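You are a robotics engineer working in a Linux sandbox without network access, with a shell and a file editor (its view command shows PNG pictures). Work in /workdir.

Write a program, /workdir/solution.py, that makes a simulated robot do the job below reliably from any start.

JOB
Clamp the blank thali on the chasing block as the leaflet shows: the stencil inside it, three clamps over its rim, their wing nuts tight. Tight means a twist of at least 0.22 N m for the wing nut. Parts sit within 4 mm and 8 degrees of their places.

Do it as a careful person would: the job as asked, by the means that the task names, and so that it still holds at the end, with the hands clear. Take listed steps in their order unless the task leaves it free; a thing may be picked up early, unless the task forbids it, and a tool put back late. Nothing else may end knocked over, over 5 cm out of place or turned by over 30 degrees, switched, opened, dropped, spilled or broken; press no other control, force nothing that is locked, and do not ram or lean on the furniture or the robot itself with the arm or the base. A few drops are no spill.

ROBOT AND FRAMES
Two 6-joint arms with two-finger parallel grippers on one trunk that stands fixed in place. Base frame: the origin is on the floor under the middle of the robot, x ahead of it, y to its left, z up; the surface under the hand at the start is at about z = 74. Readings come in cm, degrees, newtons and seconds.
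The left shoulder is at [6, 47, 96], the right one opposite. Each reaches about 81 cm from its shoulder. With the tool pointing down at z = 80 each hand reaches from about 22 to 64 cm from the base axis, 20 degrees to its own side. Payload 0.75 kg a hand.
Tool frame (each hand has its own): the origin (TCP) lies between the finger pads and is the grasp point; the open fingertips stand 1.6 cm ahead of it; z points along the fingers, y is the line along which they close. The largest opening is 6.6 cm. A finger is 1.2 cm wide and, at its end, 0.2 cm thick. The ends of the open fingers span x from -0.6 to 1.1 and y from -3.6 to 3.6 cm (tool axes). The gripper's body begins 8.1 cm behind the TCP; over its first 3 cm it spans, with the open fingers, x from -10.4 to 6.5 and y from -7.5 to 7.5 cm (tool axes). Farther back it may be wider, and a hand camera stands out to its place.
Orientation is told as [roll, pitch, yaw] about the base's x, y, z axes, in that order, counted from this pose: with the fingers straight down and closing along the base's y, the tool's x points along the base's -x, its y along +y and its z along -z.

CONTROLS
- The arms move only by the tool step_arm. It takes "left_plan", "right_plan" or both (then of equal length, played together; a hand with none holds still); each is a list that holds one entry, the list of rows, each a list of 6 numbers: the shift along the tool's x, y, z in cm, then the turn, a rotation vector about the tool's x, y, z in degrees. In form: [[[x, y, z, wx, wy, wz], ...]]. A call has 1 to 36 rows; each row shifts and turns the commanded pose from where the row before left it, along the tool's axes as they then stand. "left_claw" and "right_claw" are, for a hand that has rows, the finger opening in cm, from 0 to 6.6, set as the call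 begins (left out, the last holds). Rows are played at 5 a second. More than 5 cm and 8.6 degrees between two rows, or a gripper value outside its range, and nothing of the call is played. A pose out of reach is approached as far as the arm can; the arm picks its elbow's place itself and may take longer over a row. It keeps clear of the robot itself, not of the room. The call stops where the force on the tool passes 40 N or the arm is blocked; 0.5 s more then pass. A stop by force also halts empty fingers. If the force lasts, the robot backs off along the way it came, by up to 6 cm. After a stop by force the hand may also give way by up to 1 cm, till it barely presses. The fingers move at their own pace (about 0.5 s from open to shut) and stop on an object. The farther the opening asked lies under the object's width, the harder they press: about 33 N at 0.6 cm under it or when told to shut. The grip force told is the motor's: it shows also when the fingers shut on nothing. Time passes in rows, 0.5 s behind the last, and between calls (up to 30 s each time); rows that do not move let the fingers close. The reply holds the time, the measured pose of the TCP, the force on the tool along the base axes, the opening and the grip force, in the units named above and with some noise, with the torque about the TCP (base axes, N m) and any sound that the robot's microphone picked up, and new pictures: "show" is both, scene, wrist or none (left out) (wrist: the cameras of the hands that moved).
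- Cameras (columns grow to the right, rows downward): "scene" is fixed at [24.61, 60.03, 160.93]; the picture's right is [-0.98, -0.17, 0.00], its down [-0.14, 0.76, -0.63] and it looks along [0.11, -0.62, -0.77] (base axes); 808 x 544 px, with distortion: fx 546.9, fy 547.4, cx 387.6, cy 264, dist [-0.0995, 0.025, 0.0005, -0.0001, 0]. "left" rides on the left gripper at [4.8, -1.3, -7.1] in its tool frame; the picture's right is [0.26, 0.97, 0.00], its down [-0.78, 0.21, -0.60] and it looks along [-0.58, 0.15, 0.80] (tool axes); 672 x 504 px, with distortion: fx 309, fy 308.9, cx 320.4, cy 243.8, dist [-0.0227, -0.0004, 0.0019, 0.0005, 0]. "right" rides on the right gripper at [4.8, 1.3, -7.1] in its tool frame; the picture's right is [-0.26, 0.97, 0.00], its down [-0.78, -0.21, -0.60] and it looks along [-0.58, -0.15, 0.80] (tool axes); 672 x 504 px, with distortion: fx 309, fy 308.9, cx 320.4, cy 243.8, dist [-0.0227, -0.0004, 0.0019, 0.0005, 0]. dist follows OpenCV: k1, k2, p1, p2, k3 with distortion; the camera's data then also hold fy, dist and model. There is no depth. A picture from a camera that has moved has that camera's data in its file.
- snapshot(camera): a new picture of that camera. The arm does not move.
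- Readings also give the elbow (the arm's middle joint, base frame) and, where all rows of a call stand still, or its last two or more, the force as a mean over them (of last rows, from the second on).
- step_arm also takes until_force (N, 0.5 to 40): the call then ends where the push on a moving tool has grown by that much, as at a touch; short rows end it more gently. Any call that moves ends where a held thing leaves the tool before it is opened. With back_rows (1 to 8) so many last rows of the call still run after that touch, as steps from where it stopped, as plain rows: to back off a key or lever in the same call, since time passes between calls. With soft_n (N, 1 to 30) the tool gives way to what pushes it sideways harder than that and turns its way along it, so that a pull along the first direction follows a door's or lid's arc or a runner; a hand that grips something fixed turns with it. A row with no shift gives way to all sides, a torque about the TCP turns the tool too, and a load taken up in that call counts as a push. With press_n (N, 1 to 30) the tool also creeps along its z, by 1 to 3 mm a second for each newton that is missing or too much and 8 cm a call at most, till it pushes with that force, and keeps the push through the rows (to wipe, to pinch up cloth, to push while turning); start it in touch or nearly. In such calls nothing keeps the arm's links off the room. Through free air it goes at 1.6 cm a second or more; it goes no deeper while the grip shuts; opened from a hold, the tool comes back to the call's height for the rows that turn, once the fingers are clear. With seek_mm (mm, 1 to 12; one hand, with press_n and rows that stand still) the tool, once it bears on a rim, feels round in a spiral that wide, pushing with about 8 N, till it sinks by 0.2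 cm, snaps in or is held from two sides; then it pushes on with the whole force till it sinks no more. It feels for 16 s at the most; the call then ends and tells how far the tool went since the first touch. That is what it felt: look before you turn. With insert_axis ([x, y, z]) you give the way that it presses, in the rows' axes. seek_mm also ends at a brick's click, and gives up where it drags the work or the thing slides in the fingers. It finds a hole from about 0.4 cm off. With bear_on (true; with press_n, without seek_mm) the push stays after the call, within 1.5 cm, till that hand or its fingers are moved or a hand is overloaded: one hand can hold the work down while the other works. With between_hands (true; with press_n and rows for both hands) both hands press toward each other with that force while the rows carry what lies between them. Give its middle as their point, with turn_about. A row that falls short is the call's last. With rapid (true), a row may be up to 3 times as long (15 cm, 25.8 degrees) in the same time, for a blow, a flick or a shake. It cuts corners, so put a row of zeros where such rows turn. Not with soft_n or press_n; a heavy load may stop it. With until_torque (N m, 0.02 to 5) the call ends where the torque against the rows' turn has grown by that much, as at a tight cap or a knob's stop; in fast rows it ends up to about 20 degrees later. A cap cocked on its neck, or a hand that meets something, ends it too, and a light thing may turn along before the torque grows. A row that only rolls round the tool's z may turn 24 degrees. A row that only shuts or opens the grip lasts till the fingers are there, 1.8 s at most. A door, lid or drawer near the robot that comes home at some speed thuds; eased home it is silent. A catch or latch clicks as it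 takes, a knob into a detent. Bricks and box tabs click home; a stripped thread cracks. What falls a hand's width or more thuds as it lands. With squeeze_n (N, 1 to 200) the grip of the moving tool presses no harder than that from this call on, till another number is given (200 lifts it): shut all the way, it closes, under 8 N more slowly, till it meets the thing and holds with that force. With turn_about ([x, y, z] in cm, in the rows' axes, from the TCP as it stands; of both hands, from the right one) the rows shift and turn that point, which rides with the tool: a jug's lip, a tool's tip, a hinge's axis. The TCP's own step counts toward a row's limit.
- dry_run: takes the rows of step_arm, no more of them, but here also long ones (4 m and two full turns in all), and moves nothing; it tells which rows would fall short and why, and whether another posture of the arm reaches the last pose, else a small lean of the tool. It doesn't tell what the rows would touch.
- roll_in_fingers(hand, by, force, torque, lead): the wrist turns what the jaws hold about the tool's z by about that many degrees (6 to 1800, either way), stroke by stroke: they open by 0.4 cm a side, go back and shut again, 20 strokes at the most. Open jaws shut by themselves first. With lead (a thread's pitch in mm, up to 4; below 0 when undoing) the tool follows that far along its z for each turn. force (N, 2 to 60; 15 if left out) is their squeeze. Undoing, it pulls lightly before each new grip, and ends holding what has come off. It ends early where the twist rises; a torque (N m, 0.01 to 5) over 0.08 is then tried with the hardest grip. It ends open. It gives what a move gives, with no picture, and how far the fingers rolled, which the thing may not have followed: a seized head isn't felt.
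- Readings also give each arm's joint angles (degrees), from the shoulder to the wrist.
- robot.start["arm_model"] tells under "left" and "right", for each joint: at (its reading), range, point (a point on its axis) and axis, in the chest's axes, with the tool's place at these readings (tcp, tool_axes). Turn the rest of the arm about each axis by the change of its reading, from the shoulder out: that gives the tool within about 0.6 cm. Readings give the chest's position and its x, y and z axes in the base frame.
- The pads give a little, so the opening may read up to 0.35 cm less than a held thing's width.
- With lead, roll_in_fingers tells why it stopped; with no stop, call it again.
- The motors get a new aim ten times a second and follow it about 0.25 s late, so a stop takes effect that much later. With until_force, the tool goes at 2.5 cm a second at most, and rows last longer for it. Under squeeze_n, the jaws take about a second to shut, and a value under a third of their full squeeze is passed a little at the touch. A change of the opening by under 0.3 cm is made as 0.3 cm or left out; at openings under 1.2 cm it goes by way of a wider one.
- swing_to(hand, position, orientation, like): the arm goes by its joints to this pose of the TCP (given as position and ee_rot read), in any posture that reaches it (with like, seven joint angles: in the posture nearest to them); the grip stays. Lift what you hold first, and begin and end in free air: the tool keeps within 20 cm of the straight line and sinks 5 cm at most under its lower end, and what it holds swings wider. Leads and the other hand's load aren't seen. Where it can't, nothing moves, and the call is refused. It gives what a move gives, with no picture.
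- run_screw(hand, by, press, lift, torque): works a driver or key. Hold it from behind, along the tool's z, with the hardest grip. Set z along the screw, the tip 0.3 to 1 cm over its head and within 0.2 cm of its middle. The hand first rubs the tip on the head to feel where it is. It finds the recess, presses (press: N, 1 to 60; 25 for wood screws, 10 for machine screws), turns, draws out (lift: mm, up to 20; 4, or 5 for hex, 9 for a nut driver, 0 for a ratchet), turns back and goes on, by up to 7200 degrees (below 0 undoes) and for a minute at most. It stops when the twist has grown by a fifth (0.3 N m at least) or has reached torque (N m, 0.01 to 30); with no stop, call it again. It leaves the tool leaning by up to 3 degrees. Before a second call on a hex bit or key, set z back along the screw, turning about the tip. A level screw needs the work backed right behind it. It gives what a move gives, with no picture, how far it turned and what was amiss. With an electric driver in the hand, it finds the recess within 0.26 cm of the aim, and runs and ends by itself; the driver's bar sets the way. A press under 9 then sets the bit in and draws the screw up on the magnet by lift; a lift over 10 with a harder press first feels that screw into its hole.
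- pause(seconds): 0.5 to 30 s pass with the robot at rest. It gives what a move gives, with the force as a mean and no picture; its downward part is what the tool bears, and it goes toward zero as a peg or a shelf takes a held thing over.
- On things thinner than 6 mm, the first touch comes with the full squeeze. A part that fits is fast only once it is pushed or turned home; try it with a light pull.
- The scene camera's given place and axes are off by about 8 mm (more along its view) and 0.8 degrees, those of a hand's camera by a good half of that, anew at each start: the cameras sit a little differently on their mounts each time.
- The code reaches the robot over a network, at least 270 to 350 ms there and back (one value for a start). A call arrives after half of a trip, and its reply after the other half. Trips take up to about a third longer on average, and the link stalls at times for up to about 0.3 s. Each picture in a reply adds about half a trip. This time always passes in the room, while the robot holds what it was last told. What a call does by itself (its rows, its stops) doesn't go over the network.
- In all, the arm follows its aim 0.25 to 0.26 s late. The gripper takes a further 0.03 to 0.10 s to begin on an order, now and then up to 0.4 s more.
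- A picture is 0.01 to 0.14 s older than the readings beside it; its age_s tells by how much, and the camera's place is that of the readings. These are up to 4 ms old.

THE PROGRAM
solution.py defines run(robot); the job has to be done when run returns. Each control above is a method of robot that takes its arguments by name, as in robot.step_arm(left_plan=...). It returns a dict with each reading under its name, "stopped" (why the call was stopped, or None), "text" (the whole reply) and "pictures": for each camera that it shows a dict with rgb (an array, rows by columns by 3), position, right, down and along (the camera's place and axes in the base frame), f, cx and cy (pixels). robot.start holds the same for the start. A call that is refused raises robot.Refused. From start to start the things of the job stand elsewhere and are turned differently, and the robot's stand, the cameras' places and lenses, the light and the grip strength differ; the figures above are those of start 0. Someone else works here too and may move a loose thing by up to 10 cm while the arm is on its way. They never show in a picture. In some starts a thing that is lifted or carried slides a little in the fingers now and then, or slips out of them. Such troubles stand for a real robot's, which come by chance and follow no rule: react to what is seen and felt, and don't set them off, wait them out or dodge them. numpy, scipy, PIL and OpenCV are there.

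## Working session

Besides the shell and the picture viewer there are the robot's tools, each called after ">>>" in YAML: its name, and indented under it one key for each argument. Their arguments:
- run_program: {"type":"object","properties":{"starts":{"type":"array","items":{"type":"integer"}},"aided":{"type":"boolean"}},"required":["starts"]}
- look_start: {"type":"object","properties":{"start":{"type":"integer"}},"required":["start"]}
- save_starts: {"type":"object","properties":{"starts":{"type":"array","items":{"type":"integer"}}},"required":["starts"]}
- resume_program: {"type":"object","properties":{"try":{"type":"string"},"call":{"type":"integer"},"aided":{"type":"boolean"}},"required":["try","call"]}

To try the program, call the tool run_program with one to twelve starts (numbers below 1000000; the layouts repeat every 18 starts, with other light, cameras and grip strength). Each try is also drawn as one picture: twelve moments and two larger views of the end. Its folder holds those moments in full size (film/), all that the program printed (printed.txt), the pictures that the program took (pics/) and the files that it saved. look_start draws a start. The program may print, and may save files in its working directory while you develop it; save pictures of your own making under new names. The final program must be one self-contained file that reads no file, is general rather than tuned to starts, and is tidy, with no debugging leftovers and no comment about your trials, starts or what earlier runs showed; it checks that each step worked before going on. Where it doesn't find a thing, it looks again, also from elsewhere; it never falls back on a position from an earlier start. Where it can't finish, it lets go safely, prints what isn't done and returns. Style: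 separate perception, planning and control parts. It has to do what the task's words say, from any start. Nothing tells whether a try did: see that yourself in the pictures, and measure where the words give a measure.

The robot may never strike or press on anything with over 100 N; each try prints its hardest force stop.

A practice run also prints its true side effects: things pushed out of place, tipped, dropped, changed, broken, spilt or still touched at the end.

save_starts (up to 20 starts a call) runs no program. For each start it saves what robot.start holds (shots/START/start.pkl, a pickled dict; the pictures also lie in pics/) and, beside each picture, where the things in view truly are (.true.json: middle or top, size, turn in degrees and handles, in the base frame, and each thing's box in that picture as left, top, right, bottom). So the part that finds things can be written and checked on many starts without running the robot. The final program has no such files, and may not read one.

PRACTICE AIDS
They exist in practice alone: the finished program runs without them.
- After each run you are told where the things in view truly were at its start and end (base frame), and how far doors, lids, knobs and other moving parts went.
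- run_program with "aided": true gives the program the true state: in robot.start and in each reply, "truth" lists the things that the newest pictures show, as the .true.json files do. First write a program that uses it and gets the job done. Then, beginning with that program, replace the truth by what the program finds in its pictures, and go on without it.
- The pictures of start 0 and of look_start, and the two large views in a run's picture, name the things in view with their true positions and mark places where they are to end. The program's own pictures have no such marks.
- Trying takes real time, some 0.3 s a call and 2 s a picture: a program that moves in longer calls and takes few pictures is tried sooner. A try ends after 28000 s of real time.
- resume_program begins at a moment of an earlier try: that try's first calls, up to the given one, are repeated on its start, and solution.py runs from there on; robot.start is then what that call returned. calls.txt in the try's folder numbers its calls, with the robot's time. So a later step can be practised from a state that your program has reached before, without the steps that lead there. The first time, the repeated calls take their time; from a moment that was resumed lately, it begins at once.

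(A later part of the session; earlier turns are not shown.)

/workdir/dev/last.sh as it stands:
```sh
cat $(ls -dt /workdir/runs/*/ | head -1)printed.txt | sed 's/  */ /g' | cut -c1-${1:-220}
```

>>> resume_program:
  try: "009_start14"
  call: 160
  aided: true

```text
start 14: the program ran to its end; ended at 352 s after 47 calls; force stops 0; side effects: none; picture: runs/010_start14/film.png
truly, at the start (base frame, cm): chasing block middle [42.3, -6.6, 79.9], turned -90.0 degrees; blank brass thali middle [45.3, 28.5, 76.2], turned -101.0 degrees; leaf stencil middle [47.5, -31.6, 76.9], turned -90.0 degrees; step clamp middle [24.9, -33.0, 75.0], turned -109.0 degrees; step clamp middle [32.1, -28.2, 76.8], turned 0.0 degrees; step clamp middle [36.4, -37.7, 75.8], turned -90.0 degrees; wing nut middle [24.8, 18.7, 75.2], turned 54.0 degrees; wing nut middle [29.3, 30.6, 75.0], turned -32.0 degrees; wing nut middle [25.2, 10.4, 74.8], turned 85.0 degrees; chasing set board middle [41.8, -6.6, 76.2], turned -90.0 degrees; chasing block leaflet middle [70.5, -2.1, 87.3], turned -90.0 degrees
truly, at the end (base frame, cm): chasing block middle [38.9, -6.3, 79.9], turned -121.0 degrees; blank brass thali middle [45.3, 28.4, 76.2], turned -101.0 degrees; leaf stencil middle [47.5, -31.7, 76.9], turned -90.0 degrees; step clamp middle [24.9, -33.0, 75.0], turned -109.0 degrees; step clamp middle [32.1, -28.2, 76.8], turned 0.0 degrees; step clamp middle [36.4, -37.7, 75.8], turned -90.0 degrees; wing nut middle [39.0, 4.0, 84.1], turned -49.0 degrees; wing nut middle [29.3, 30.6, 75.0], turned -31.0 degrees; wing nut middle [25.2, 10.4, 74.8], turned 85.0 degrees; chasing set board middle [41.8, -6.6, 76.2], turned -90.0 degrees; chasing block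 leaflet middle [70.5, -2.1, 87.3], turned -90.0 degrees
 [([38.5, 3.2, 84.1], -42.0)] []
25 dq6 0.0 -32.9 [-0.14, -0.05, 0.63] 2.45  []
26 dq6 4.0 -33.9 [0.08, -0.09, 1.61] 2.45 [([38.5, 3.2, 84.1], -42.0)] []
27 dq6 2.6 -40.3 [-0.35, -0.16, 1.22] 2.58  []
28 dq6 -0.0 -39.4 [-0.1, -0.1, 0.61] 2.52 [([38.8, 3.4, 84.1], -47.0)] []
29 l [39.23  3.47 85.25] e [0.   0.04 0.02] dq [-0.02  0.   -0.   -0.06  0.13 -2.42] F [-0.1, 0.3, 0.6] [0.0, 0.07, -0.03] g 2.17 stopped in row 3 (left hand): the held thing left the tool; the commanded pose is now the measured one
32 r [ 34.11 -20.98  92.59] e [-0.14 -0.37 -0.01] dq [-0.14 -0.71  1.12 -0.3  -0.51  0.16] F [-8.3, -7.4, -3.7] [0.16, -0.27, -0.01] g 6.6 
  see 0.18 332 [41.37 -6.53 73.97] z [-0.05 -0.04  1.  ] yaw -87.7
33 r [ 36.06 -16.22  85.02] e [-0.04 -0.27  0.24] dq [-0.09 -0.17 -0.26 -0.3   1.14  0.11] F [-7.6, -8.8, 1.8] [-0.28, 0.19, 0.03] g 3.0 
  servo 3 [-0.1  -0.07 -0.05]
38 r [ 36.11 -16.57  81.18] e [0.74 0.13 0.42] dq [-0.27 -0.18 -0.87 -0.8  -0.03  0.34] F [6.6, 3.2, 3.8] [0.2, -0.29, 0.03] g 0.0 
39 r [ 35.38 -15.78  81.27] e [ 0.06 -0.28  0.02] dq [-0.05 -0.16  0.24 -0.6   0.12  0.05] F [-7.4, -8.5, 0.3] [0.17, -0.26, -0.02] g 0.0 
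40 r [ 34.82 -15.19  81.28] e [ 0.23 -0.21  0.05] dq [-0.24  0.08 -0.17 -0.4   0.29 -0.54] F [-2.7, -4.2, 1.0] [-0.03, -0.02, 0.03] g 0.0 
[([39.1, -6.9, 79.9], -118.0), ([41.8, -6.7, 76.2], -90.0)]
41 r [ 34.19 -14.6   81.26] e [ 0.29 -0.2   0.04] dq [-0.34  0.08 -0.21 -0.4   0.33 -0.34] F [-1.1, -1.4, 1.3] [-0.12, 0.05, 0.07] g 0.0 
42 r [ 33.44 -13.96  81.27] e [ 0.17 -0.19  0.07] dq [-0.23 -0.05 -0.09 -0.3   0.25 -0.23] F [-0.9, -2.4, 1.3] [-0.07, 0.0, 0.08] g 0.0 
[([39.1, -6.9, 79.9], -118.0), ([41.8, -6.7, 76.2], -90.0)]
43 r [ 32.87 -13.47  81.27] e [ 0.17 -0.39  0.07] dq [-0.3  -0.23  0.38 -0.5   0.14 -0.3 ] F [-3.7, -5.9, 0.2] [0.07, -0.09, 0.02] g 0.0 
44 r [ 32.77 -13.58  81.26] e [ 0.59 -1.24  0.06] dq [-1.23 -0.63  1.02 -1.    0.41 -1.53] F [-7.9, -21.0, 4.9] [0.71, -0.08, 0.32] g 0.0 
[([39.1, -6.9, 79.9], -118.0), ([41.8, -6.6, 76.2], -90.0)]
45 r [ 32.35 -12.81  81.31] e [ 0.61 -1.25  0.11] dq [-1.11 -0.66  0.9  -1.3   0.46 -0.81] F [-5.3, -19.9, 6.7] [0.51, 0.15, 0.28] g 0.0 
46 r [ 32.06 -11.6   81.37] e [ 0.7  -0.85  0.16] dq [-1.03 -0.52  0.63 -1.   -0.01 -0.13] F [-1.0, -11.2, 2.1] [-0.2, 0.3, -0.01] g 0.0 
[([38.9, -6.3, 79.9], -121.0), ([41.8, -6.6, 76.2], -90.0)]
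47 r [ 31.52 -11.15  81.19] e [ 0.16 -0.4  -0.02] dq [-0.33 -0.22  0.43 -0.4  -0.01 -0.13] F [-5.4, -9.2, 2.5] [-0.08, -0.02, 0.04] g 4.0
```

```bash
cd /workdir; sh dev/last.sh 300 | head -28; tail -2 runs/009_start14/calls.txt
```

```text
 see 0.71 161 [38. 2.9 83.08] z [-0.02 -0.08 1. ] yaw -4.5
 servo 2 [-0.01 -0.01 -0.09]
7 dq6 0.2 31.7 [0.29, 0.09, 0.05] 2.1 []
8 dq6 0.1 11.6 [0.15, 0.06, 0.06] 2.12 [([37.2, 2.3, 84.1], -11.0)] []
9 dq6 0.5 7.0 [0.25, 0.08, 0.19] 2.12 []
10 dq6 1.3 2.8 [0.23, 0.23, 0.35] 2.15 [([37.2, 2.3, 84.1], -13.0)] []
11 dq6 1.4 -2.1 [-0.28, -0.22, 0.3] 2.15 []
12 dq6 3.9 -4.6 [-0.34, -0.38, 1.03] 2.17 [([37.2, 2.3, 84.1], -19.0)] []
13 dq6 4.7 -8.8 [-0.4, -0.02, 1.26] 2.48 []
14 dq6 5.9 -12.6 [-0.42, -0.29, 1.59] 2.6 [([37.6, 2.6, 84.1], -21.0)] []
15 dq6 -0.1 -13.0 [0.22, 0.28, 0.42] 2.38 []
16 dq6 3.4 -14.5 [-0.41, -0.21, 1.17] 2.42 [([37.8, 2.8, 84.1], -25.0)] []
17 dq6 6.6 -16.3 [0.16, -0.02, 1.96] 2.55 []
18 dq6 -0.0 -17.5 [-0.16, -0.01, 0.16] 2.25 [([38.0, 2.9, 84.1], -31.0)] []
19 dq6 6.0 -16.5 [-0.3, -0.2, 1.73] 2.0 []
20 dq6 0.0 -17.3 [-0.2, -0.06, 0.52] 1.85 [([38.2, 3.0, 84.1], -35.0)] []
21 dq6 0.0 -22.3 [-0.09, 0.0, 0.34] 2.27 []
22 dq6 3.6 -23.7 [-0.12, -0.26, 1.37] 2.27 [([38.2, 3.0, 84.1], -35.0)] []
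23 dq6 3.0 -29.3 [0.18, 0.25, 1.15] 2.35 []
24 dq6 3.5 -33.8 [-0.39, -0.24, 1.31] 2.5 [([38.5, 3.2, 84.1], -42.0)] []
25 dq6 0.0 -32.9 [-0.14, -0.05, 0.63] 2.45 []
26 dq6 4.0 -33.9 [0.08, -0.09, 1.61] 2.45 [([38.5, 3.2, 84.1], -42.0)] []
27 dq6 2.6 -40.3 [-0.35, -0.16, 1.22] 2.58 []
28 dq6 -0.0 -39.4 [-0.1, -0.1, 0.61] 2.52 [([38.8, 3.4, 84.1], -47.0)] []
29 l [39.23 3.47 85.25] e [0. 0.04 0.02] dq [-0.02 0. -0. -0.06 0.13 -2.42] F [-0.1, 0.3, 0.6] [0.0, 0.07, -0.03] g 2.17 stopped in row 3 (left hand): the held thing left the tool; the commanded pose is now the measured one
32 r [ 34.11 -20.98 92.59] e [-0.14 -0.37 -0.01] dq [-0.14 -0.71 1.12 -0.3 -0.51 0.16] F [-8.3, -7.4, -3.7] [0.16, -0.27, -0.01] g 6.6 
 see 0.18 332 [41.37 -6.53 73.97] z [-0.05 -0.04 1. ] yaw -87.7
33 r [ 36.06 -16.22 85.02] e [-0.04 -0.27 0.24] dq [-0.09 -0.17 -0.26 -0.3 1.14 0.11] F [-7.6, -8.8, 1.8] [-0.28, 0.19, 0.03] g 3.0 
159 270.7 s step_arm
160 273.2 s step_arm
```

```bash
cd /workdir; ls; ls dev runs; wc -l dev/*.py; cat dev/kin.py
```

```text
dev
pics
runs
shots
solution.py
start0
view
dev:
__pycache__
blockobs.pkl
camcal.pkl
exp.py
grid.py
kin.py
last.sh
mont.py
show.py
state_a.pkl
t1.py
t2.py
t3.py
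t4.py
t5.py
t6.py
t7.py
vis.py

runs:
002_start1
003_start0
004_start0
005_start0
005_start13
005_start2
005_start6
006_start14
007_start14
008_start14
009_start14
010_start14
   47 dev/exp.py
   15 dev/grid.py
   99 dev/kin.py
   20 dev/mont.py
   12 dev/show.py
    8 dev/t1.py
    9 dev/t2.py
   13 dev/t3.py
   12 dev/t4.py
   26 dev/t5.py
   22 dev/t6.py
   29 dev/t7.py
  165 dev/vis.py
  477 total
import numpy as np, pickle, cv2
from scipy.spatial.transform import Rotation as Rot
np.set_printoptions(precision=2,suppress=True,linewidth=170)
DOWN=np.diag([-1.,1,-1])
def rot(rpy): return Rot.from_euler('xyz',rpy,degrees=True).as_matrix()@DOWN
def rv(v): return cv2.Rodrigues(np.radians(np.array(v,float)))[0]
def rvec(R): return Rot.from_matrix(R).as_rotvec(degrees=True)
def pose(R,p):
    T=np.eye(4);T[:3,:3]=R;T[:3,3]=p;return T
inv=np.linalg.inv
def Rz(a):
    c,s=np.cos(np.radians(a)),np.sin(np.radians(a));return np.array([[c,-s,0],[s,c,0],[0,0,1.]])
def Ry(a):
    c,s=np.cos(np.radians(a)),np.sin(np.radians(a));return np.array([[c,0,s],[0,1.,0],[-s,0,c]])
def Rx(a):
    c,s=np.cos(np.radians(a)),np.sin(np.radians(a));return np.array([[1.,0,0],[0,c,-s],[0,s,c]])
J=[0,1,3,4,5,6]
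SG={'left':-1,'right':1}
def wrap(a): return (a+180)%360-180
def fk(h,q):
    s=SG[h];R=Rz(s*q[0])@Ry(q[1]);p=np.array([6,-47.*s,96])+R@[5.955,0,30];R=R@Ry(q[2]);p=p+R@[0,0,30]
    R=R@Rz(s*q[3])@Ry(q[4])@Rz(s*q[5]);return pose(R,p+R[:,2]*19.98)
def ik(h,T):
    s=SG[h];w=T[:3,3]-19.98*T[:3,2]-[6,-47.*s,96];L=np.hypot(5.955,30);o=np.degrees(np.arctan2(5.955,30));d=np.linalg.norm(w)
    c=(d*d-L*L-900)/(60*L)
    if abs(c)>1:return None
    e=np.arccos(c);q1=np.degrees(np.arctan2(w[1],w[0]))
    q2=np.degrees(np.arctan2(np.hypot(w[0],w[1]),w[2])-np.arctan2(30*np.sin(e),L+30*np.cos(e)))-o;q3=np.degrees(e)+o
    M=(Rz(q1)@Ry(q2+q3)).T@T[:3,:3]
    return np.array([s*q1,q2,q3,s*np.degrees(np.arctan2(M[1,2],M[0,2])),np.degrees(np.arccos(M[2,2])),s*np.degrees(np.arctan2(M[2,1],-M[2,0]))])
def meas(r,h): return pose(rot(r[h+'_ee_rot']),r[h+'_position'])
def joints(r,h): return np.array(r[h+'_joint angles'])[J]
class Rec:
    def __init__(s,robot):
        s.r=robot;s.start=robot.start;s.Refused=robot.Refused;s.f=open('log.pkl','wb');s.n=0;s.tag=None;s.dump('start',{},robot.start)
    def dump(s,name,kw,r):
        r=dict(r)
        if r.get('pictures'):
            r['pictures']={c:{k:(v if k!='rgb' else cv2.imencode('.png',v)[1]) for k,v in p.items()} for c,p in r['pictures'].items()}
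        pickle.dump((name,kw,r,s.tag),s.f);s.f.flush()
    def __getattr__(s,name):
        def f(**kw):
            r=getattr(s.r,name)(**kw);s.n+=1;s.dump(name,kw,r);return r
        return f
def load(path,pics=True):
    out=[]
    with open(path+'/log.pkl','rb') as f:
        while True:
            try:e=pickle.load(f)
            except EOFError:return out
            if pics:
                for p in (e[2].get('pictures') or {}).values():p['rgb']=cv2.imdecode(p['rgb'],1)
            out.append(e)
def look(d,roll=0):
    """tool rotation with z along d, by the least turn from straight down"""
    d=np.array(d,float);d/=np.linalg.norm(d);a=np.cross([0,0,-1.],d);n=np.linalg.norm(a)
    return (rv(a/n*np.degrees(np.arctan2(n,-d[2]))) if n>1e-9 else np.eye(3))@Rz(roll)@DOWN
class Arm:
    def __init__(s,robot,h):
        s.robot=robot;s.h=h;s.r=robot.start;s.cmd=meas(s.r,h)
    def rows(s,Ts,step=3,turn=7):
        rows=[];A=s.cmd
        for B in Ts:
            if ik(s.h,B) is None: raise Exception(f'unreachable {B}')
            v=rvec(A[:3,:3].T@B[:3,:3]);dp=B[:3,3]-A[:3,3]
            n=int(max(np.linalg.norm(dp)/step,np.linalg.norm(v)/turn))+1;R=A[:3,:3]
            for i in range(n):
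                rows.append([float(x) for x in list(R.T@dp/n)+list(v/n)]);R=R@rv(v/n)
            A=B
        return rows
    def go(s,Ts,claw=None,show='none',step=3,turn=7,still=1,say=True,**kw):
        if not isinstance(Ts,list):Ts=[Ts]
        rows=s.rows(Ts,step,turn)+[[0]*6]*still;h=s.h
        s.robot.tag=(h,Ts[-1])
        while rows:
            k=dict(kw);k[h+'_plan']=[rows[:36]];rows=rows[36:]
            if claw is not None:k[h+'_claw']=claw
            r=s.r=s.robot.step_arm(show='none' if rows else show,**k)
            if r['stopped']:break
        s.cmd=Ts[-1];m=meas(r,h)
        if r['stopped'] or 'out of reach' in r['text'] or 'press_n' in kw or 'soft_n' in kw: s.cmd=m
        if say:s.say(Ts[-1])
        return r
    def say(s,T=None):
        r=s.r;h=s.h;m=meas(r,h);T=s.cmd if T is None else T
        extra=[l for l in r['text'].split('\n') if not l.startswith(('stop','force stop','left_','right_','chest','clock','left joints','right joints'))]
        print(s.robot.n,h[0],m[:3,3],'e',m[:3,3]-T[:3,3],'dq',joints(r,h)-ik(h,T),'F',r[h+'_ft_force'],r[h+'_torque'],'g',r[h+'_finger_gap'],r['stopped'] or '',*extra)
def truth(r):
    T={}
    for t in r['truth']: T.setdefault(t['name'],[]).append(t)
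    return T
LO=np.array([-170,-100,22,-170,15,-170.]);HI=np.array([170,66,172,170,120,170.])
def okq(q): return q is not None and (q>LO).all() and (q<HI).all()
CAMP={'left':np.array([4.8,-1.3,-7.1]),'right':np.array([4.8,1.3,-7.1])}
CAMA={'left':np.array([-.58,.15,.8]),'right':np.array([-.58,-.15,.8])}
HAND=np.array([[x,y,z] for x in(-10.4,6.5) for y in(-3,3) for z in(-8.1,-14)]+[[0,7.5,-8],[0,-7.5,-8],[0,3.6,1.6],[0,-3.6,1.6]])
def jpath(h,q0,q1,n=None):
    n=n or int(np.abs(q1-q0).max()/12)+1
    return [fk(h,q0+(q1-q0)*(i+1)/n) for i in range(n)]
```

```bash
cd /workdir; cat dev/vis.py; cat dev/exp.py; cat dev/t5.py; cat dev/show.py
```

```text
from kin import *
from scipy.spatial import ConvexHull
def apply(T,P): return P@T[:3,:3].T+T[:3,3]
def unit(v): return v/np.linalg.norm(v,axis=-1,keepdims=True)
class View:
    def __init__(s,pic):
        s.rgb=pic['rgb'];s.f=np.array([pic['f'],pic.get('fy',pic['f'])]);s.c=np.array([pic['cx'],pic['cy']]);s.dist=np.array(pic.get('dist',np.zeros(5)),float)
        s.T=pose(Rot.from_matrix(np.c_[pic['right'],pic['down'],pic['along']]).as_matrix(),pic['position']);s.read=s.T.copy()
        s.img=cv2.GaussianBlur(np.log(s.rgb.astype(np.float32)+25),(0,0),.7);s.hidden=np.zeros(s.rgb.shape[:2],np.uint8)
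    def pix(s,C):
        x=C[...,:2]/np.maximum(C[...,2:],.3);r=np.minimum((x*x).sum(-1,keepdims=True),4);k1,k2,p1,p2,_=s.dist;p=np.array([p2,p1])
        return (x*(1+k1*r+k2*r*r+2*(x@p)[...,None])+r*p)*s.f+s.c
    def project(s,P): return s.pix(apply(inv(s.T),P))
    def rays(s,uv):
        K=np.array([[s.f[0],0,s.c[0]],[0,s.f[1],s.c[1]],[0,0,1]]);x=cv2.undistortPoints(np.array(uv,float).reshape(-1,1,2),K,s.dist)[:,0]
        return np.c_[x,np.ones(len(x))]
    def onplane(s,uv,z):
        d=s.rays(uv)@s.T[:3,:3].T;return s.T[:3,3]+d*((z-s.T[2,3])/d[:,2])[:,None]
def ring(r,z,n,x=0,y=0):
    a=np.arange(n)*2*np.pi/n;return np.c_[x+r*np.cos(a),y+r*np.sin(a),np.full(n,z)]
class Shape:
    def __init__(s,step): s.step=step;s.P=np.zeros((0,3));s.D=np.zeros((0,3));s.cones=[];s.hulls=[];s.planes=[];s.count=[]
    def circle(s,r,z,x=0,y=0,n=None):
        p=ring(r,z,n or max(10,int(2*np.pi*r/s.step)),x,y);s.P=np.r_[s.P,p];s.D=np.r_[s.D,np.c_[y-p[:,1],p[:,0]-x,0*p[:,0]]/r]
    def line(s,a,b,n=None):
        a,b=np.array(a,float),np.array(b,float);n=n or max(1,round(np.linalg.norm(b-a)/s.step));t=(np.arange(n)[:,None]+.5)/n
        s.P=np.r_[s.P,a+t*(b-a)];s.D=np.r_[s.D,np.tile(unit(b-a),(n,1))]
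    def solid(s,V):
        V=np.array(V,float);s.hulls.append(V);s.planes.append(np.unique(ConvexHull(V).equations.round(5),axis=0))
    def cone(s,r0,z0,r1,z1,x=0,y=0,n=4,sides=16):
        s.cones+=[(x,y,r0+t*(r1-r0),z0+t*(z1-z0),(r1-r0)/(z1-z0)) for t in (np.arange(n)+.5)/n]
        s.solid(np.r_[ring(r0,z0,sides,x,y),ring(r1,z1,sides,x,y)])
    def blocks(s,eye,P,skin=.02):
        hid=np.zeros(len(P),bool)
        for E in s.planes:
            a=P@E[:,:3].T+E[:,3]+skin;b=(eye-P)@E[:,:3].T;t=-a/np.where(np.abs(b)<1e-9,1e-9,b)
            hid|=np.maximum(np.where(b<0,t,0).max(1),0)<np.minimum(np.where(b>=0,t,1).min(1),1)
        return hid
    def edges(s,eye):
        P,D=[s.P],[s.D]
        if s.cones:
            x,y,r,z,k=np.array(s.cones).T;e=eye[:2]-np.c_[x,y];c=(r+k*(eye[2]-z))/np.linalg.norm(e,axis=1)
            for sg in(-1,1):
                a=np.arctan2(e[:,1],e[:,0])+sg*np.arccos(np.clip(c,-1,1))
                P.append(np.c_[x+r*np.cos(a),y+r*np.sin(a),z]);D.append(unit(np.c_[k*np.cos(a),k*np.sin(a),1+0*a]))
        P,D=np.concatenate(P),np.concatenate(D)
        return P,D,~s.blocks(eye,P)
def match(view,C,D,reach):
    """nearest strong edge along the normals of points C (camera frame)"""
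    u=view.pix(C);t=unit(view.pix(C+.01*D)-u+1e-9);n=np.c_[-t[:,1],t[:,0]]
    k=np.arange(-reach-2,reach+2.1,1.)
    g=(u[:,None,None]+k[:,None,None]*n[:,None,None]+np.array([-1.5,0,1.5])[:,None]*t[:,None,None]).astype(np.float32).reshape(len(u),-1,2)
    v=cv2.remap(view.img,g,None,cv2.INTER_LINEAR,borderMode=cv2.BORDER_REPLICATE).reshape(len(u),len(k),3,3).mean(2)
    d=v[:,2:]-v[:,:-2];m=d.mean(2,keepdims=True);e=np.sqrt(m[...,0]**2+3*((d-m)**2).sum(2))
    c=e[:,1:-1];k=k[2:-2];sc=np.where((c>=e[:,:-2])&(c>=e[:,2:]),np.sqrt(c)*np.exp(-.7*(k/reach)**2),0)
    j=sc.argmax(1);i=np.arange(len(u));a,b,c=e[i,j],e[i,j+1],e[i,j+2]
    off=k[j]+np.clip(.5*(a-c)/np.minimum(a-2*b+c,-1e-6),-.5,.5)
    h,w=view.hidden.shape;ok=(C[:,2]>1)&(u>2).all(1)&(u<[w-3,h-3]).all(1)
    ui=np.clip(u.round().astype(int),0,[w-1,h-1]);ok&=view.hidden[ui[:,1],ui[:,0]]==0
    return u,n,off,np.where(sc[i,j]>0,np.clip((b-.03)/.12,0,1),0),ok
def nudge(T,x): return T@pose(rv(x[3:]),x[:3])
def fit(view,shape,M,reaches=(12,8,5,3,2,2),sig=(1,5)):
    """M: model pose in the camera frame"""
    M0=M;W=np.diag(1/np.repeat(sig,3)**2.)
    for reach in reaches:
        P,D,vis=shape.edges(inv(M)[:3,3]);P,D=P[vis],D[vis]
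        u,n,off,w,ok=match(view,apply(M,P),D@M[:3,:3].T,reach);P,u,n,off,w=P[ok],u[ok],n[ok],off[ok],w[ok]
        Jm=np.stack([((view.pix(apply(nudge(M,e*.01),P))-u)*n).sum(1)*100 for e in np.eye(6)],1)
        E=inv(M0)@M;x0=np.r_[E[:3,3],rvec(E[:3,:3])];x=np.zeros(6)
        for s in (1,.6,.35,.25):
            ww=w/(1+((off-Jm@x)/max(.6,s*reach))**2)**2
            H=(Jm.T*ww)@Jm+W;x=np.linalg.solve(H,(Jm.T*ww)@off-W@x0)
        M=nudge(M,x)
    return M,(w*np.exp(-.5*(off-Jm@x)**2)).sum()/max(len(w),1),len(w),H
def draw(view,items,sc=2,box=None):
    im=cv2.resize(view.rgb[:,:,::-1],None,fx=sc,fy=sc,interpolation=cv2.INTER_CUBIC)
    for it in items:
        shape,M=it[:2];P,D,vis=shape.edges(inv(M)[:3,3]);C=apply(M,P[vis]);C=C[C[:,2]>1]
        for u in (view.pix(C)+.5)*sc-.5: cv2.circle(im,tuple(int(a) for a in np.clip(u*8,-1e6,1e6)),6,it[2] if len(it)>2 else (0,0,255),-1,cv2.LINE_AA,3)
    if box is not None: x0,y0,x1,y1=[int(max(b,0)*sc) for b in box];im=im[y0:y1,x0:x1]
    return im
def block_shape(g):
    R,ztop,ch,rp,hp,rs,zs,sr,gr,gy,lr,pr,ph,lh,hb1,hb0=g
    s=Shape(.5);s.circle(R,ztop-ch,n=140);s.circle(rp,ztop+hp,n=90);s.cone(R,0,R,ztop-ch,n=0,sides=48);s.cone(R,ztop-ch,R-ch,ztop,n=0,sides=48)
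    s.circle(R,hb1,n=80);s.circle(R,hb0,n=80)
    for k in range(3):
        Q=Rz(90+120*k)
        x,y,_=Q@[rs,0,0];s.cone(sr,ztop,sr,zs-.08,x,y,n=16);s.circle(sr-.07,zs,x,y,n=12)
        for px,py,h in((gr,gy,ph),(gr,-gy,ph),(lr*.5,lr*.866,lh)):
            x,y,_=Q@[px,py,0];s.cone(pr,ztop,pr,ztop+h,x,y,n=4)
    return s
G0=[13.5,4.5,.29,8,.28,10.29,9.4,.39,12.49,1.4,9.01,.29,1.0,.8,3.0,1.0]
def finger_shape(gap,g):
    w0,ku,kl,t0,kx,ky,sp,y0=g;s=Shape(.25);tip=1.6
    for sg in(-1,1):
        P=lambda x,y,z:[x+.25,sg*(gap/2+y+y0+sp*(tip-z)),z]
        s.line(P(-w0,0,tip),P(w0,0,tip),6)
        s.line(P(-w0,0,tip),P(-w0-kl*6,0,tip-6),24)
        s.line(P(w0,t0,tip),P(w0+kx*3.2,t0+ky*3.2,tip-3.2),16)
        s.solid([P(-w0,0,tip),P(w0,0,tip),P(-w0,t0,tip),P(w0,t0,tip),P(-w0-kl*7.6,0,-6),P(w0+ku*7.6,0,-6),P(-w0-kx*7.6,t0+ky*7.6,-6),P(w0+kx*7.6,t0+ky*7.6,-6)])
    return s
F0=[0.484, 0.22, 0.364, 0.196, 0.2, 0.342, 0.101, 0]
def bundle(groups,make,g,free,reaches,sig=(1,3),verbose=True):
    """groups: list of [M, [(view,arg)]]; make(g,arg)->Shape"""
    g=np.array(g,float);M0=[G[0] for G in groups]
    for reach in reaches:
        n=len(free);N=n+6*len(groups);obs=[];cache={}
        def shp(i,arg):
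            if (i,arg) not in cache:
                gg=g.copy()
                if i>=0:gg[free[i]]+=1e-3
                cache[i,arg]=make(gg,arg)
            return cache[i,arg]
        for k,(M,vs) in enumerate(groups):
            for view,arg in vs:
                eye=inv(M)[:3,3];P,D,vis=shp(-1,arg).edges(eye)
                u,nn,off,w,ok=match(view,apply(M,P),D@M[:3,:3].T,reach);ok&=vis
                Jm=np.zeros((ok.sum(),N))
                for i in range(n):Jm[:,i]=((view.pix(apply(M,shp(i,arg).edges(eye)[0]))-u)*nn).sum(1)[ok]*1e3
                for i,e in enumerate(np.eye(6)):Jm[:,n+6*k+i]=((view.pix(apply(nudge(M,e*.01),P))-u)*nn).sum(1)[ok]*100
                obs.append((Jm,off[ok],w[ok]))
        Jm,off,w=[np.concatenate(a) for a in zip(*obs)]
        W=np.r_[np.full(n,4.),np.tile(1/np.repeat(sig,3)**2.,len(groups))]
        x0=np.concatenate([np.zeros(n)]+[np.r_[(inv(a)@G[0])[:3,3],rvec((inv(a)@G[0])[:3,:3])] for a,G in zip(M0,groups)]);x=np.zeros(N)
        for s in(1,.6,.35,.25):
            ww=w/(1+((off-Jm@x)/max(.6,s*reach))**2)**2
            x=np.linalg.solve((Jm.T*ww)@Jm+np.diag(W),(Jm.T*ww)@off-W*x0)
        g[free]+=x[:n]
        for k,G in enumerate(groups):G[0]=nudge(G[0],x[n+6*k:n+6*k+6])
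        if verbose:print(reach,g.round(3).tolist(),round((w*np.exp(-.5*(off-Jm@x)**2)).mean(),3),round(np.median(np.abs(off-Jm@x)[w>.5]),3))
    return g
def camtool(h):
    s=SG[h];return pose(Rot.from_matrix(np.array([[-.2565*s,-.7753,-.5772],[.9666,-.2055*s,-.1535*s],[0,-.5972,.8021]])).as_matrix(),CAMP[h])
def prism(s,poly,half,edges,across=(),n=None):
    for i in edges:
        a,b=poly[i],poly[(i+1)%len(poly)]
        for y in(-half,half):s.line([a[0],y,a[1]],[b[0],y,b[1]],n and n[i])
    for i in across:s.line([poly[i][0],-half,poly[i][1]],[poly[i][0],half,poly[i][1]],max(1,round(2*half/s.step)) if not n else n[-1])
def nut_shape(g):
    r0,r1,h,rb,t=g[:5];W=np.reshape(g[5:],(-1,2));s=Shape(.15)
    s.circle(r0,0,n=36);s.circle(r1,h,n=32);s.circle(rb,0,n=16);s.circle(rb,h,n=16);s.cone(r0,0,r1,h,n=7)
    for sg in(-1,1):
        p=W*[sg,1];prism(s,p,t,range(len(p)-1),n=[5,7,2,2,2,2,7,1]);s.solid([[x,y,z] for x,z in p for y in(-t,t)])
    return s
N0=[.95,.82,1.2,.415,.175, .83,.26, 1.68,.7, 2.09,1.75, 2.11,2.04, 1.93,2.29, 1.56,2.41, 1.17,2.3, .7,1.24]
def clamp_shape(g):
    x0,x1,w,h,t,hw,rb=g;s=Shape(.2)
    p=[(x0,h),(x1,h),(x1,0),(x1-hw,0),(x1-hw,h-t),(x0,h-t)]
    prism(s,p,w,range(6),range(6),n=[26,16,5,11,21,5,10]);s.circle(rb,h,n=16);s.circle(rb,h-t,n=16)
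    s.solid([[x,y,z] for x in(x0,x1) for y in(-w,w) for z in(h-t,h)]);s.solid([[x,y,z] for x in(x1-hw,x1) for y in(-w,w) for z in(0,h)])
    return s
C0=[-2.6,2.7,1,3.2,.9,1,.46]
def edgemap(img,spread):
    gx,gy=(cv2.Sobel(img,-1,*d,ksize=3)/4 for d in((1,0),(0,1)));E=[]
    for a in np.arange(8)*np.pi/8:
        d=gx*np.float32(np.cos(a))+gy*np.float32(np.sin(a));m=d.mean(2,keepdims=True);E.append(np.sqrt(m[...,0]**2+3*((d-m)**2).sum(2)))
    E=np.array(E);E=np.clip((E-.03)/.12,0,1)*(E>.88*E.max(0));k=cv2.getStructuringElement(cv2.MORPH_ELLIPSE,(2*spread+1,)*2)
    E=np.array([cv2.GaussianBlur(cv2.dilate(e,k),(0,0),spread*.7) for e in E.astype(np.float32)])
    return E-.5*E.mean(0)
def search(view,shape,Ms,spread=3):
    E=edgemap(view.img,spread);Ms=np.array(Ms);P,D,vis=shape.edges(inv(Ms[len(Ms)//2])[:3,3]);P,D=P[vis],D[vis];k=max(1,len(P)//150);P,D=P[::k],D[::k]
    C=np.einsum('nij,pj->npi',Ms[:,:3,:3],P)+Ms[:,None,:3,3];u=view.pix(C);t=view.pix(C+.05*np.einsum('nij,pj->npi',Ms[:,:3,:3],D))-u
    o=np.round(np.arctan2(t[...,0],-t[...,1])*8/np.pi).astype(int)%8;h,w=view.hidden.shape
    ok=(u>0).all(-1)&(u<[w-1,h-1]).all(-1);ui=np.where(ok[...,None],u,0).round().astype(int);ok&=view.hidden[ui[...,1],ui[...,0]]==0
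    return (E[o,ui[...,1],ui[...,0]]*ok).sum(1)/(ok.sum(1)+10)
from vis import *
from t5 import fmask
BLOCK,NUT,CLAMP=block_shape(G0),nut_shape(N0),clamp_shape(C0)
def calibrate(h,pics,gap=6.6):
    p=dict(pics[0]);p['rgb']=np.max([q['rgb'] for q in pics],0);v=View(p);S=finger_shape(gap,F0);X=camtool(h);res=[]
    g=np.arange(-1.4,1.41,.1);Ms=[pose(np.eye(3),[x,y,z])@inv(X) for z in np.arange(-2.4,2.5,.3) for x in g for y in g]
    sc=search(v,S,Ms)
    res=[fit(v,S,Ms[i],(8,5,3,2),sig=(1,.7)) for i in np.argsort(-sc)[:5]]
    M,q,n,H=max(res,key=lambda a:a[1]);print('cal',h,round(q,2),inv(M)[:3,3]-X[:3,3]);return inv(M)
def shift(T,d):
    T=T.copy();T[:3,3]+=d;return T
class XArm(Arm):
    def view(s):
        v=View(s.r['pictures'][s.h]);v.T=s.m()@s.X;v.hidden=fmask(v,s.X,s.r[s.h+'_finger_gap']);return v
    def m(s):return meas(s.r,s.h)
    def snap(s):
        s.r=s.robot.step_arm(show='wrist',**{s.h+'_plan':[[[0]*6]]});return s.view()
    def see(s,S,B,reaches=(15,10,8,5,3,2,2),sig=(1,8),v=None,hide=None,wide=0):
        v=v or s.view()
        if hide:
            for V in hide[0].hulls:cv2.fillConvexPoly(v.hidden,cv2.convexHull(v.project(apply(hide[1],V)).round().astype(np.int32)),1)
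        if wide:
            g=np.arange(-wide,wide+.01,wide/6);Bs=[shift(B,[x,y,z]) for z in g[::3]/2 for x in g for y in g];sc=search(v,S,[inv(v.T)@b for b in Bs]);B=[Bs[i] for i in np.argsort(-sc)[:3]]
        M,q,n,H=max([fit(v,S,inv(v.T)@b,r,sig) for b in (B if isinstance(B,list) else [B]) for r in(reaches,reaches[2:])],key=lambda a:a[1]);B=v.T@M
        print('  see',round(q,2),n,B[:3,3],'z',B[:3,2].round(3),'yaw',np.degrees(np.arctan2(B[1,0],B[0,0])).round(1));return B
    def servo(s,T,tol=.04,ztol=.1,n=12,**kw):
        for i in range(n):
            m=s.m();e=T[:3,3]-m[:3,3];E=T[:3,:3]@m[:3,:3].T
            if np.hypot(*e[:2])<tol and abs(e[2])<ztol and np.linalg.norm(rvec(E))<1:break
            s.go(pose(rv(rvec(E)*.7)@s.cmd[:3,:3],s.cmd[:3,3]+e),say=False,still=0,**kw)
        print('  servo',i,s.m()[:3,3]-T[:3,3]);
def setup(robot):
    A={h:XArm(robot,h) for h in SG}
    for h,a in A.items():
        P=[]
        for p,y in(([33,-32*SG[h],98],0),([38,-32*SG[h],96],25)):
            a.go(pose(rot([0,-y,0]),p),show='wrist',say=False);P.append(a.r['pictures'][h])
        a.X=calibrate(h,P)
    return A
def tp(t,c,R=None):
    R=Rz(t['yaw']) if R is None else R;return pose(R,np.array(t['centre'])-R@c)
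def save(A,**kw):
    pickle.dump(({h:(a.X,a.cmd) for h,a in A.items()},kw),open(f'/workdir/dev/state_{kw["name"]}.pkl','wb'))
def restore(robot,name):
    S,kw=pickle.load(open(f'/workdir/dev/state_{name}.pkl','rb'));A={h:XArm(robot,h) for h in SG}
    for h in A:A[h].X,A[h].cmd=S[h]
    return A,kw
from vis import *;from grid import grid
cal=pickle.load(open('/workdir/dev/camcal.pkl','rb'))
def fmask(v,X,gap,grow=9):
    m=np.zeros(v.rgb.shape[:2],np.uint8);Mi=inv(X)
    for sg in(-1,1):
        P=lambda x,y,z:[x+.25,sg*(gap/2+y),z]
        a=[P(x*.49,y,1.6) for x in(-1,1) for y in(0,.15)]+[P(x*2,y,-5.6) for x in(-1,1) for y in(.2,3)]
        b=[P(2+1.1*np.cos(t),y,-5+1.1*np.sin(t)) for t in np.arange(8)*np.pi/4 for y in(.2,2.7)]+[P(-1.9,y,-6) for y in(.2,3)]+[P(1.3,y,-8) for y in(.2,2.7)]
        for V in(a,b):cv2.fillConvexPoly(m,cv2.convexHull(v.pix(apply(Mi,np.array(V))).round().astype(np.int32)),1)
    return cv2.dilate(m,np.ones((grow,grow),np.uint8))
if __name__=='__main__':
  groups=[];keys=[];S=block_shape(G0)
  for s in (0,2,6,13):
    L=load(f'runs/005_start{s}');t=truth(L[0][2])['chasing block'][0];B=pose(Rz(t['yaw']),t['centre'][:2]+[75.2])
    for h in SG:
        for r in [e[2] for e in L[1:] if (e[2].get('pictures') or {}).get(h)][:-6]:
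            v=View(r['pictures'][h]);v.hidden=fmask(v,cal[s,h],6.6);M=inv(meas(r,h)@cal[s,h])@B
            best=max([fit(v,S,M,rs,sig=(1,3)) for rs in((25,20,15,10,8,5,3,2),(12,10,8,5,3,2))],key=lambda a:a[1])
            groups.append([best[0],[(v,0)]]);keys.append((s,h,meas(r,h),joints(r,h),B,np.array(r[h+'_ft_force'])))
  sub=groups[::3]
  g=bundle(sub,lambda g,a:block_shape(g),G0,[2,3,4,5,7,8,9,10,11,14,15],(8,6,5,4,3,2,2))
  S=block_shape(g);out=[]
  for G,k in zip(groups,keys):
    v=G[1][0][0];M,q,n,H=max([fit(v,S,G[0],rs) for rs in((15,10,8,5,3,2,2),(5,3,2,2))],key=lambda a:a[1]);G[0]=M;out.append(k+(M,q,n,H))
  pickle.dump(out,open('dev/blockobs.pkl','wb'));print(np.array([o[7] for o in out]))
  grid([draw(G[1][0][0],[(S,G[0])],1.1) for G in groups[3::28]],2,'view/g.png')
import sys;sys.path.insert(0,'/workdir/dev')
from kin import *;from grid import grid
import glob
# show.py run cols scale n[:cam][:x0,y0,x1,y1] ...
run=glob.glob(f'/workdir/runs/{sys.argv[1]}*')[0];L=load(run);ims=[]
for a in sys.argv[4:]:
    a=a.split(':');a[0]=str(next(i for i in range(int(a[0]),-1,-1) if L[i][2].get('pictures')));P=L[int(a[0])][2]['pictures'];c=[k for k in P if len(a)<2 or k.startswith(a[1])][0]
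    i=P[c]['rgb'][:,:,::-1].copy()
    if len(a)>2:x0,y0,x1,y1=map(int,a[2].split(','));i=i[y0:y1,x0:x1].copy()
    i=cv2.resize(i,None,fx=float(sys.argv[3]),fy=float(sys.argv[3]),interpolation=cv2.INTER_CUBIC if float(sys.argv[3])>1 else cv2.INTER_AREA)
    cv2.putText(i,a[0],(3,18),0,.6,(0,0,255),2);ims.append(i)
grid(ims,int(sys.argv[2]),'/workdir/view/g.png')
```

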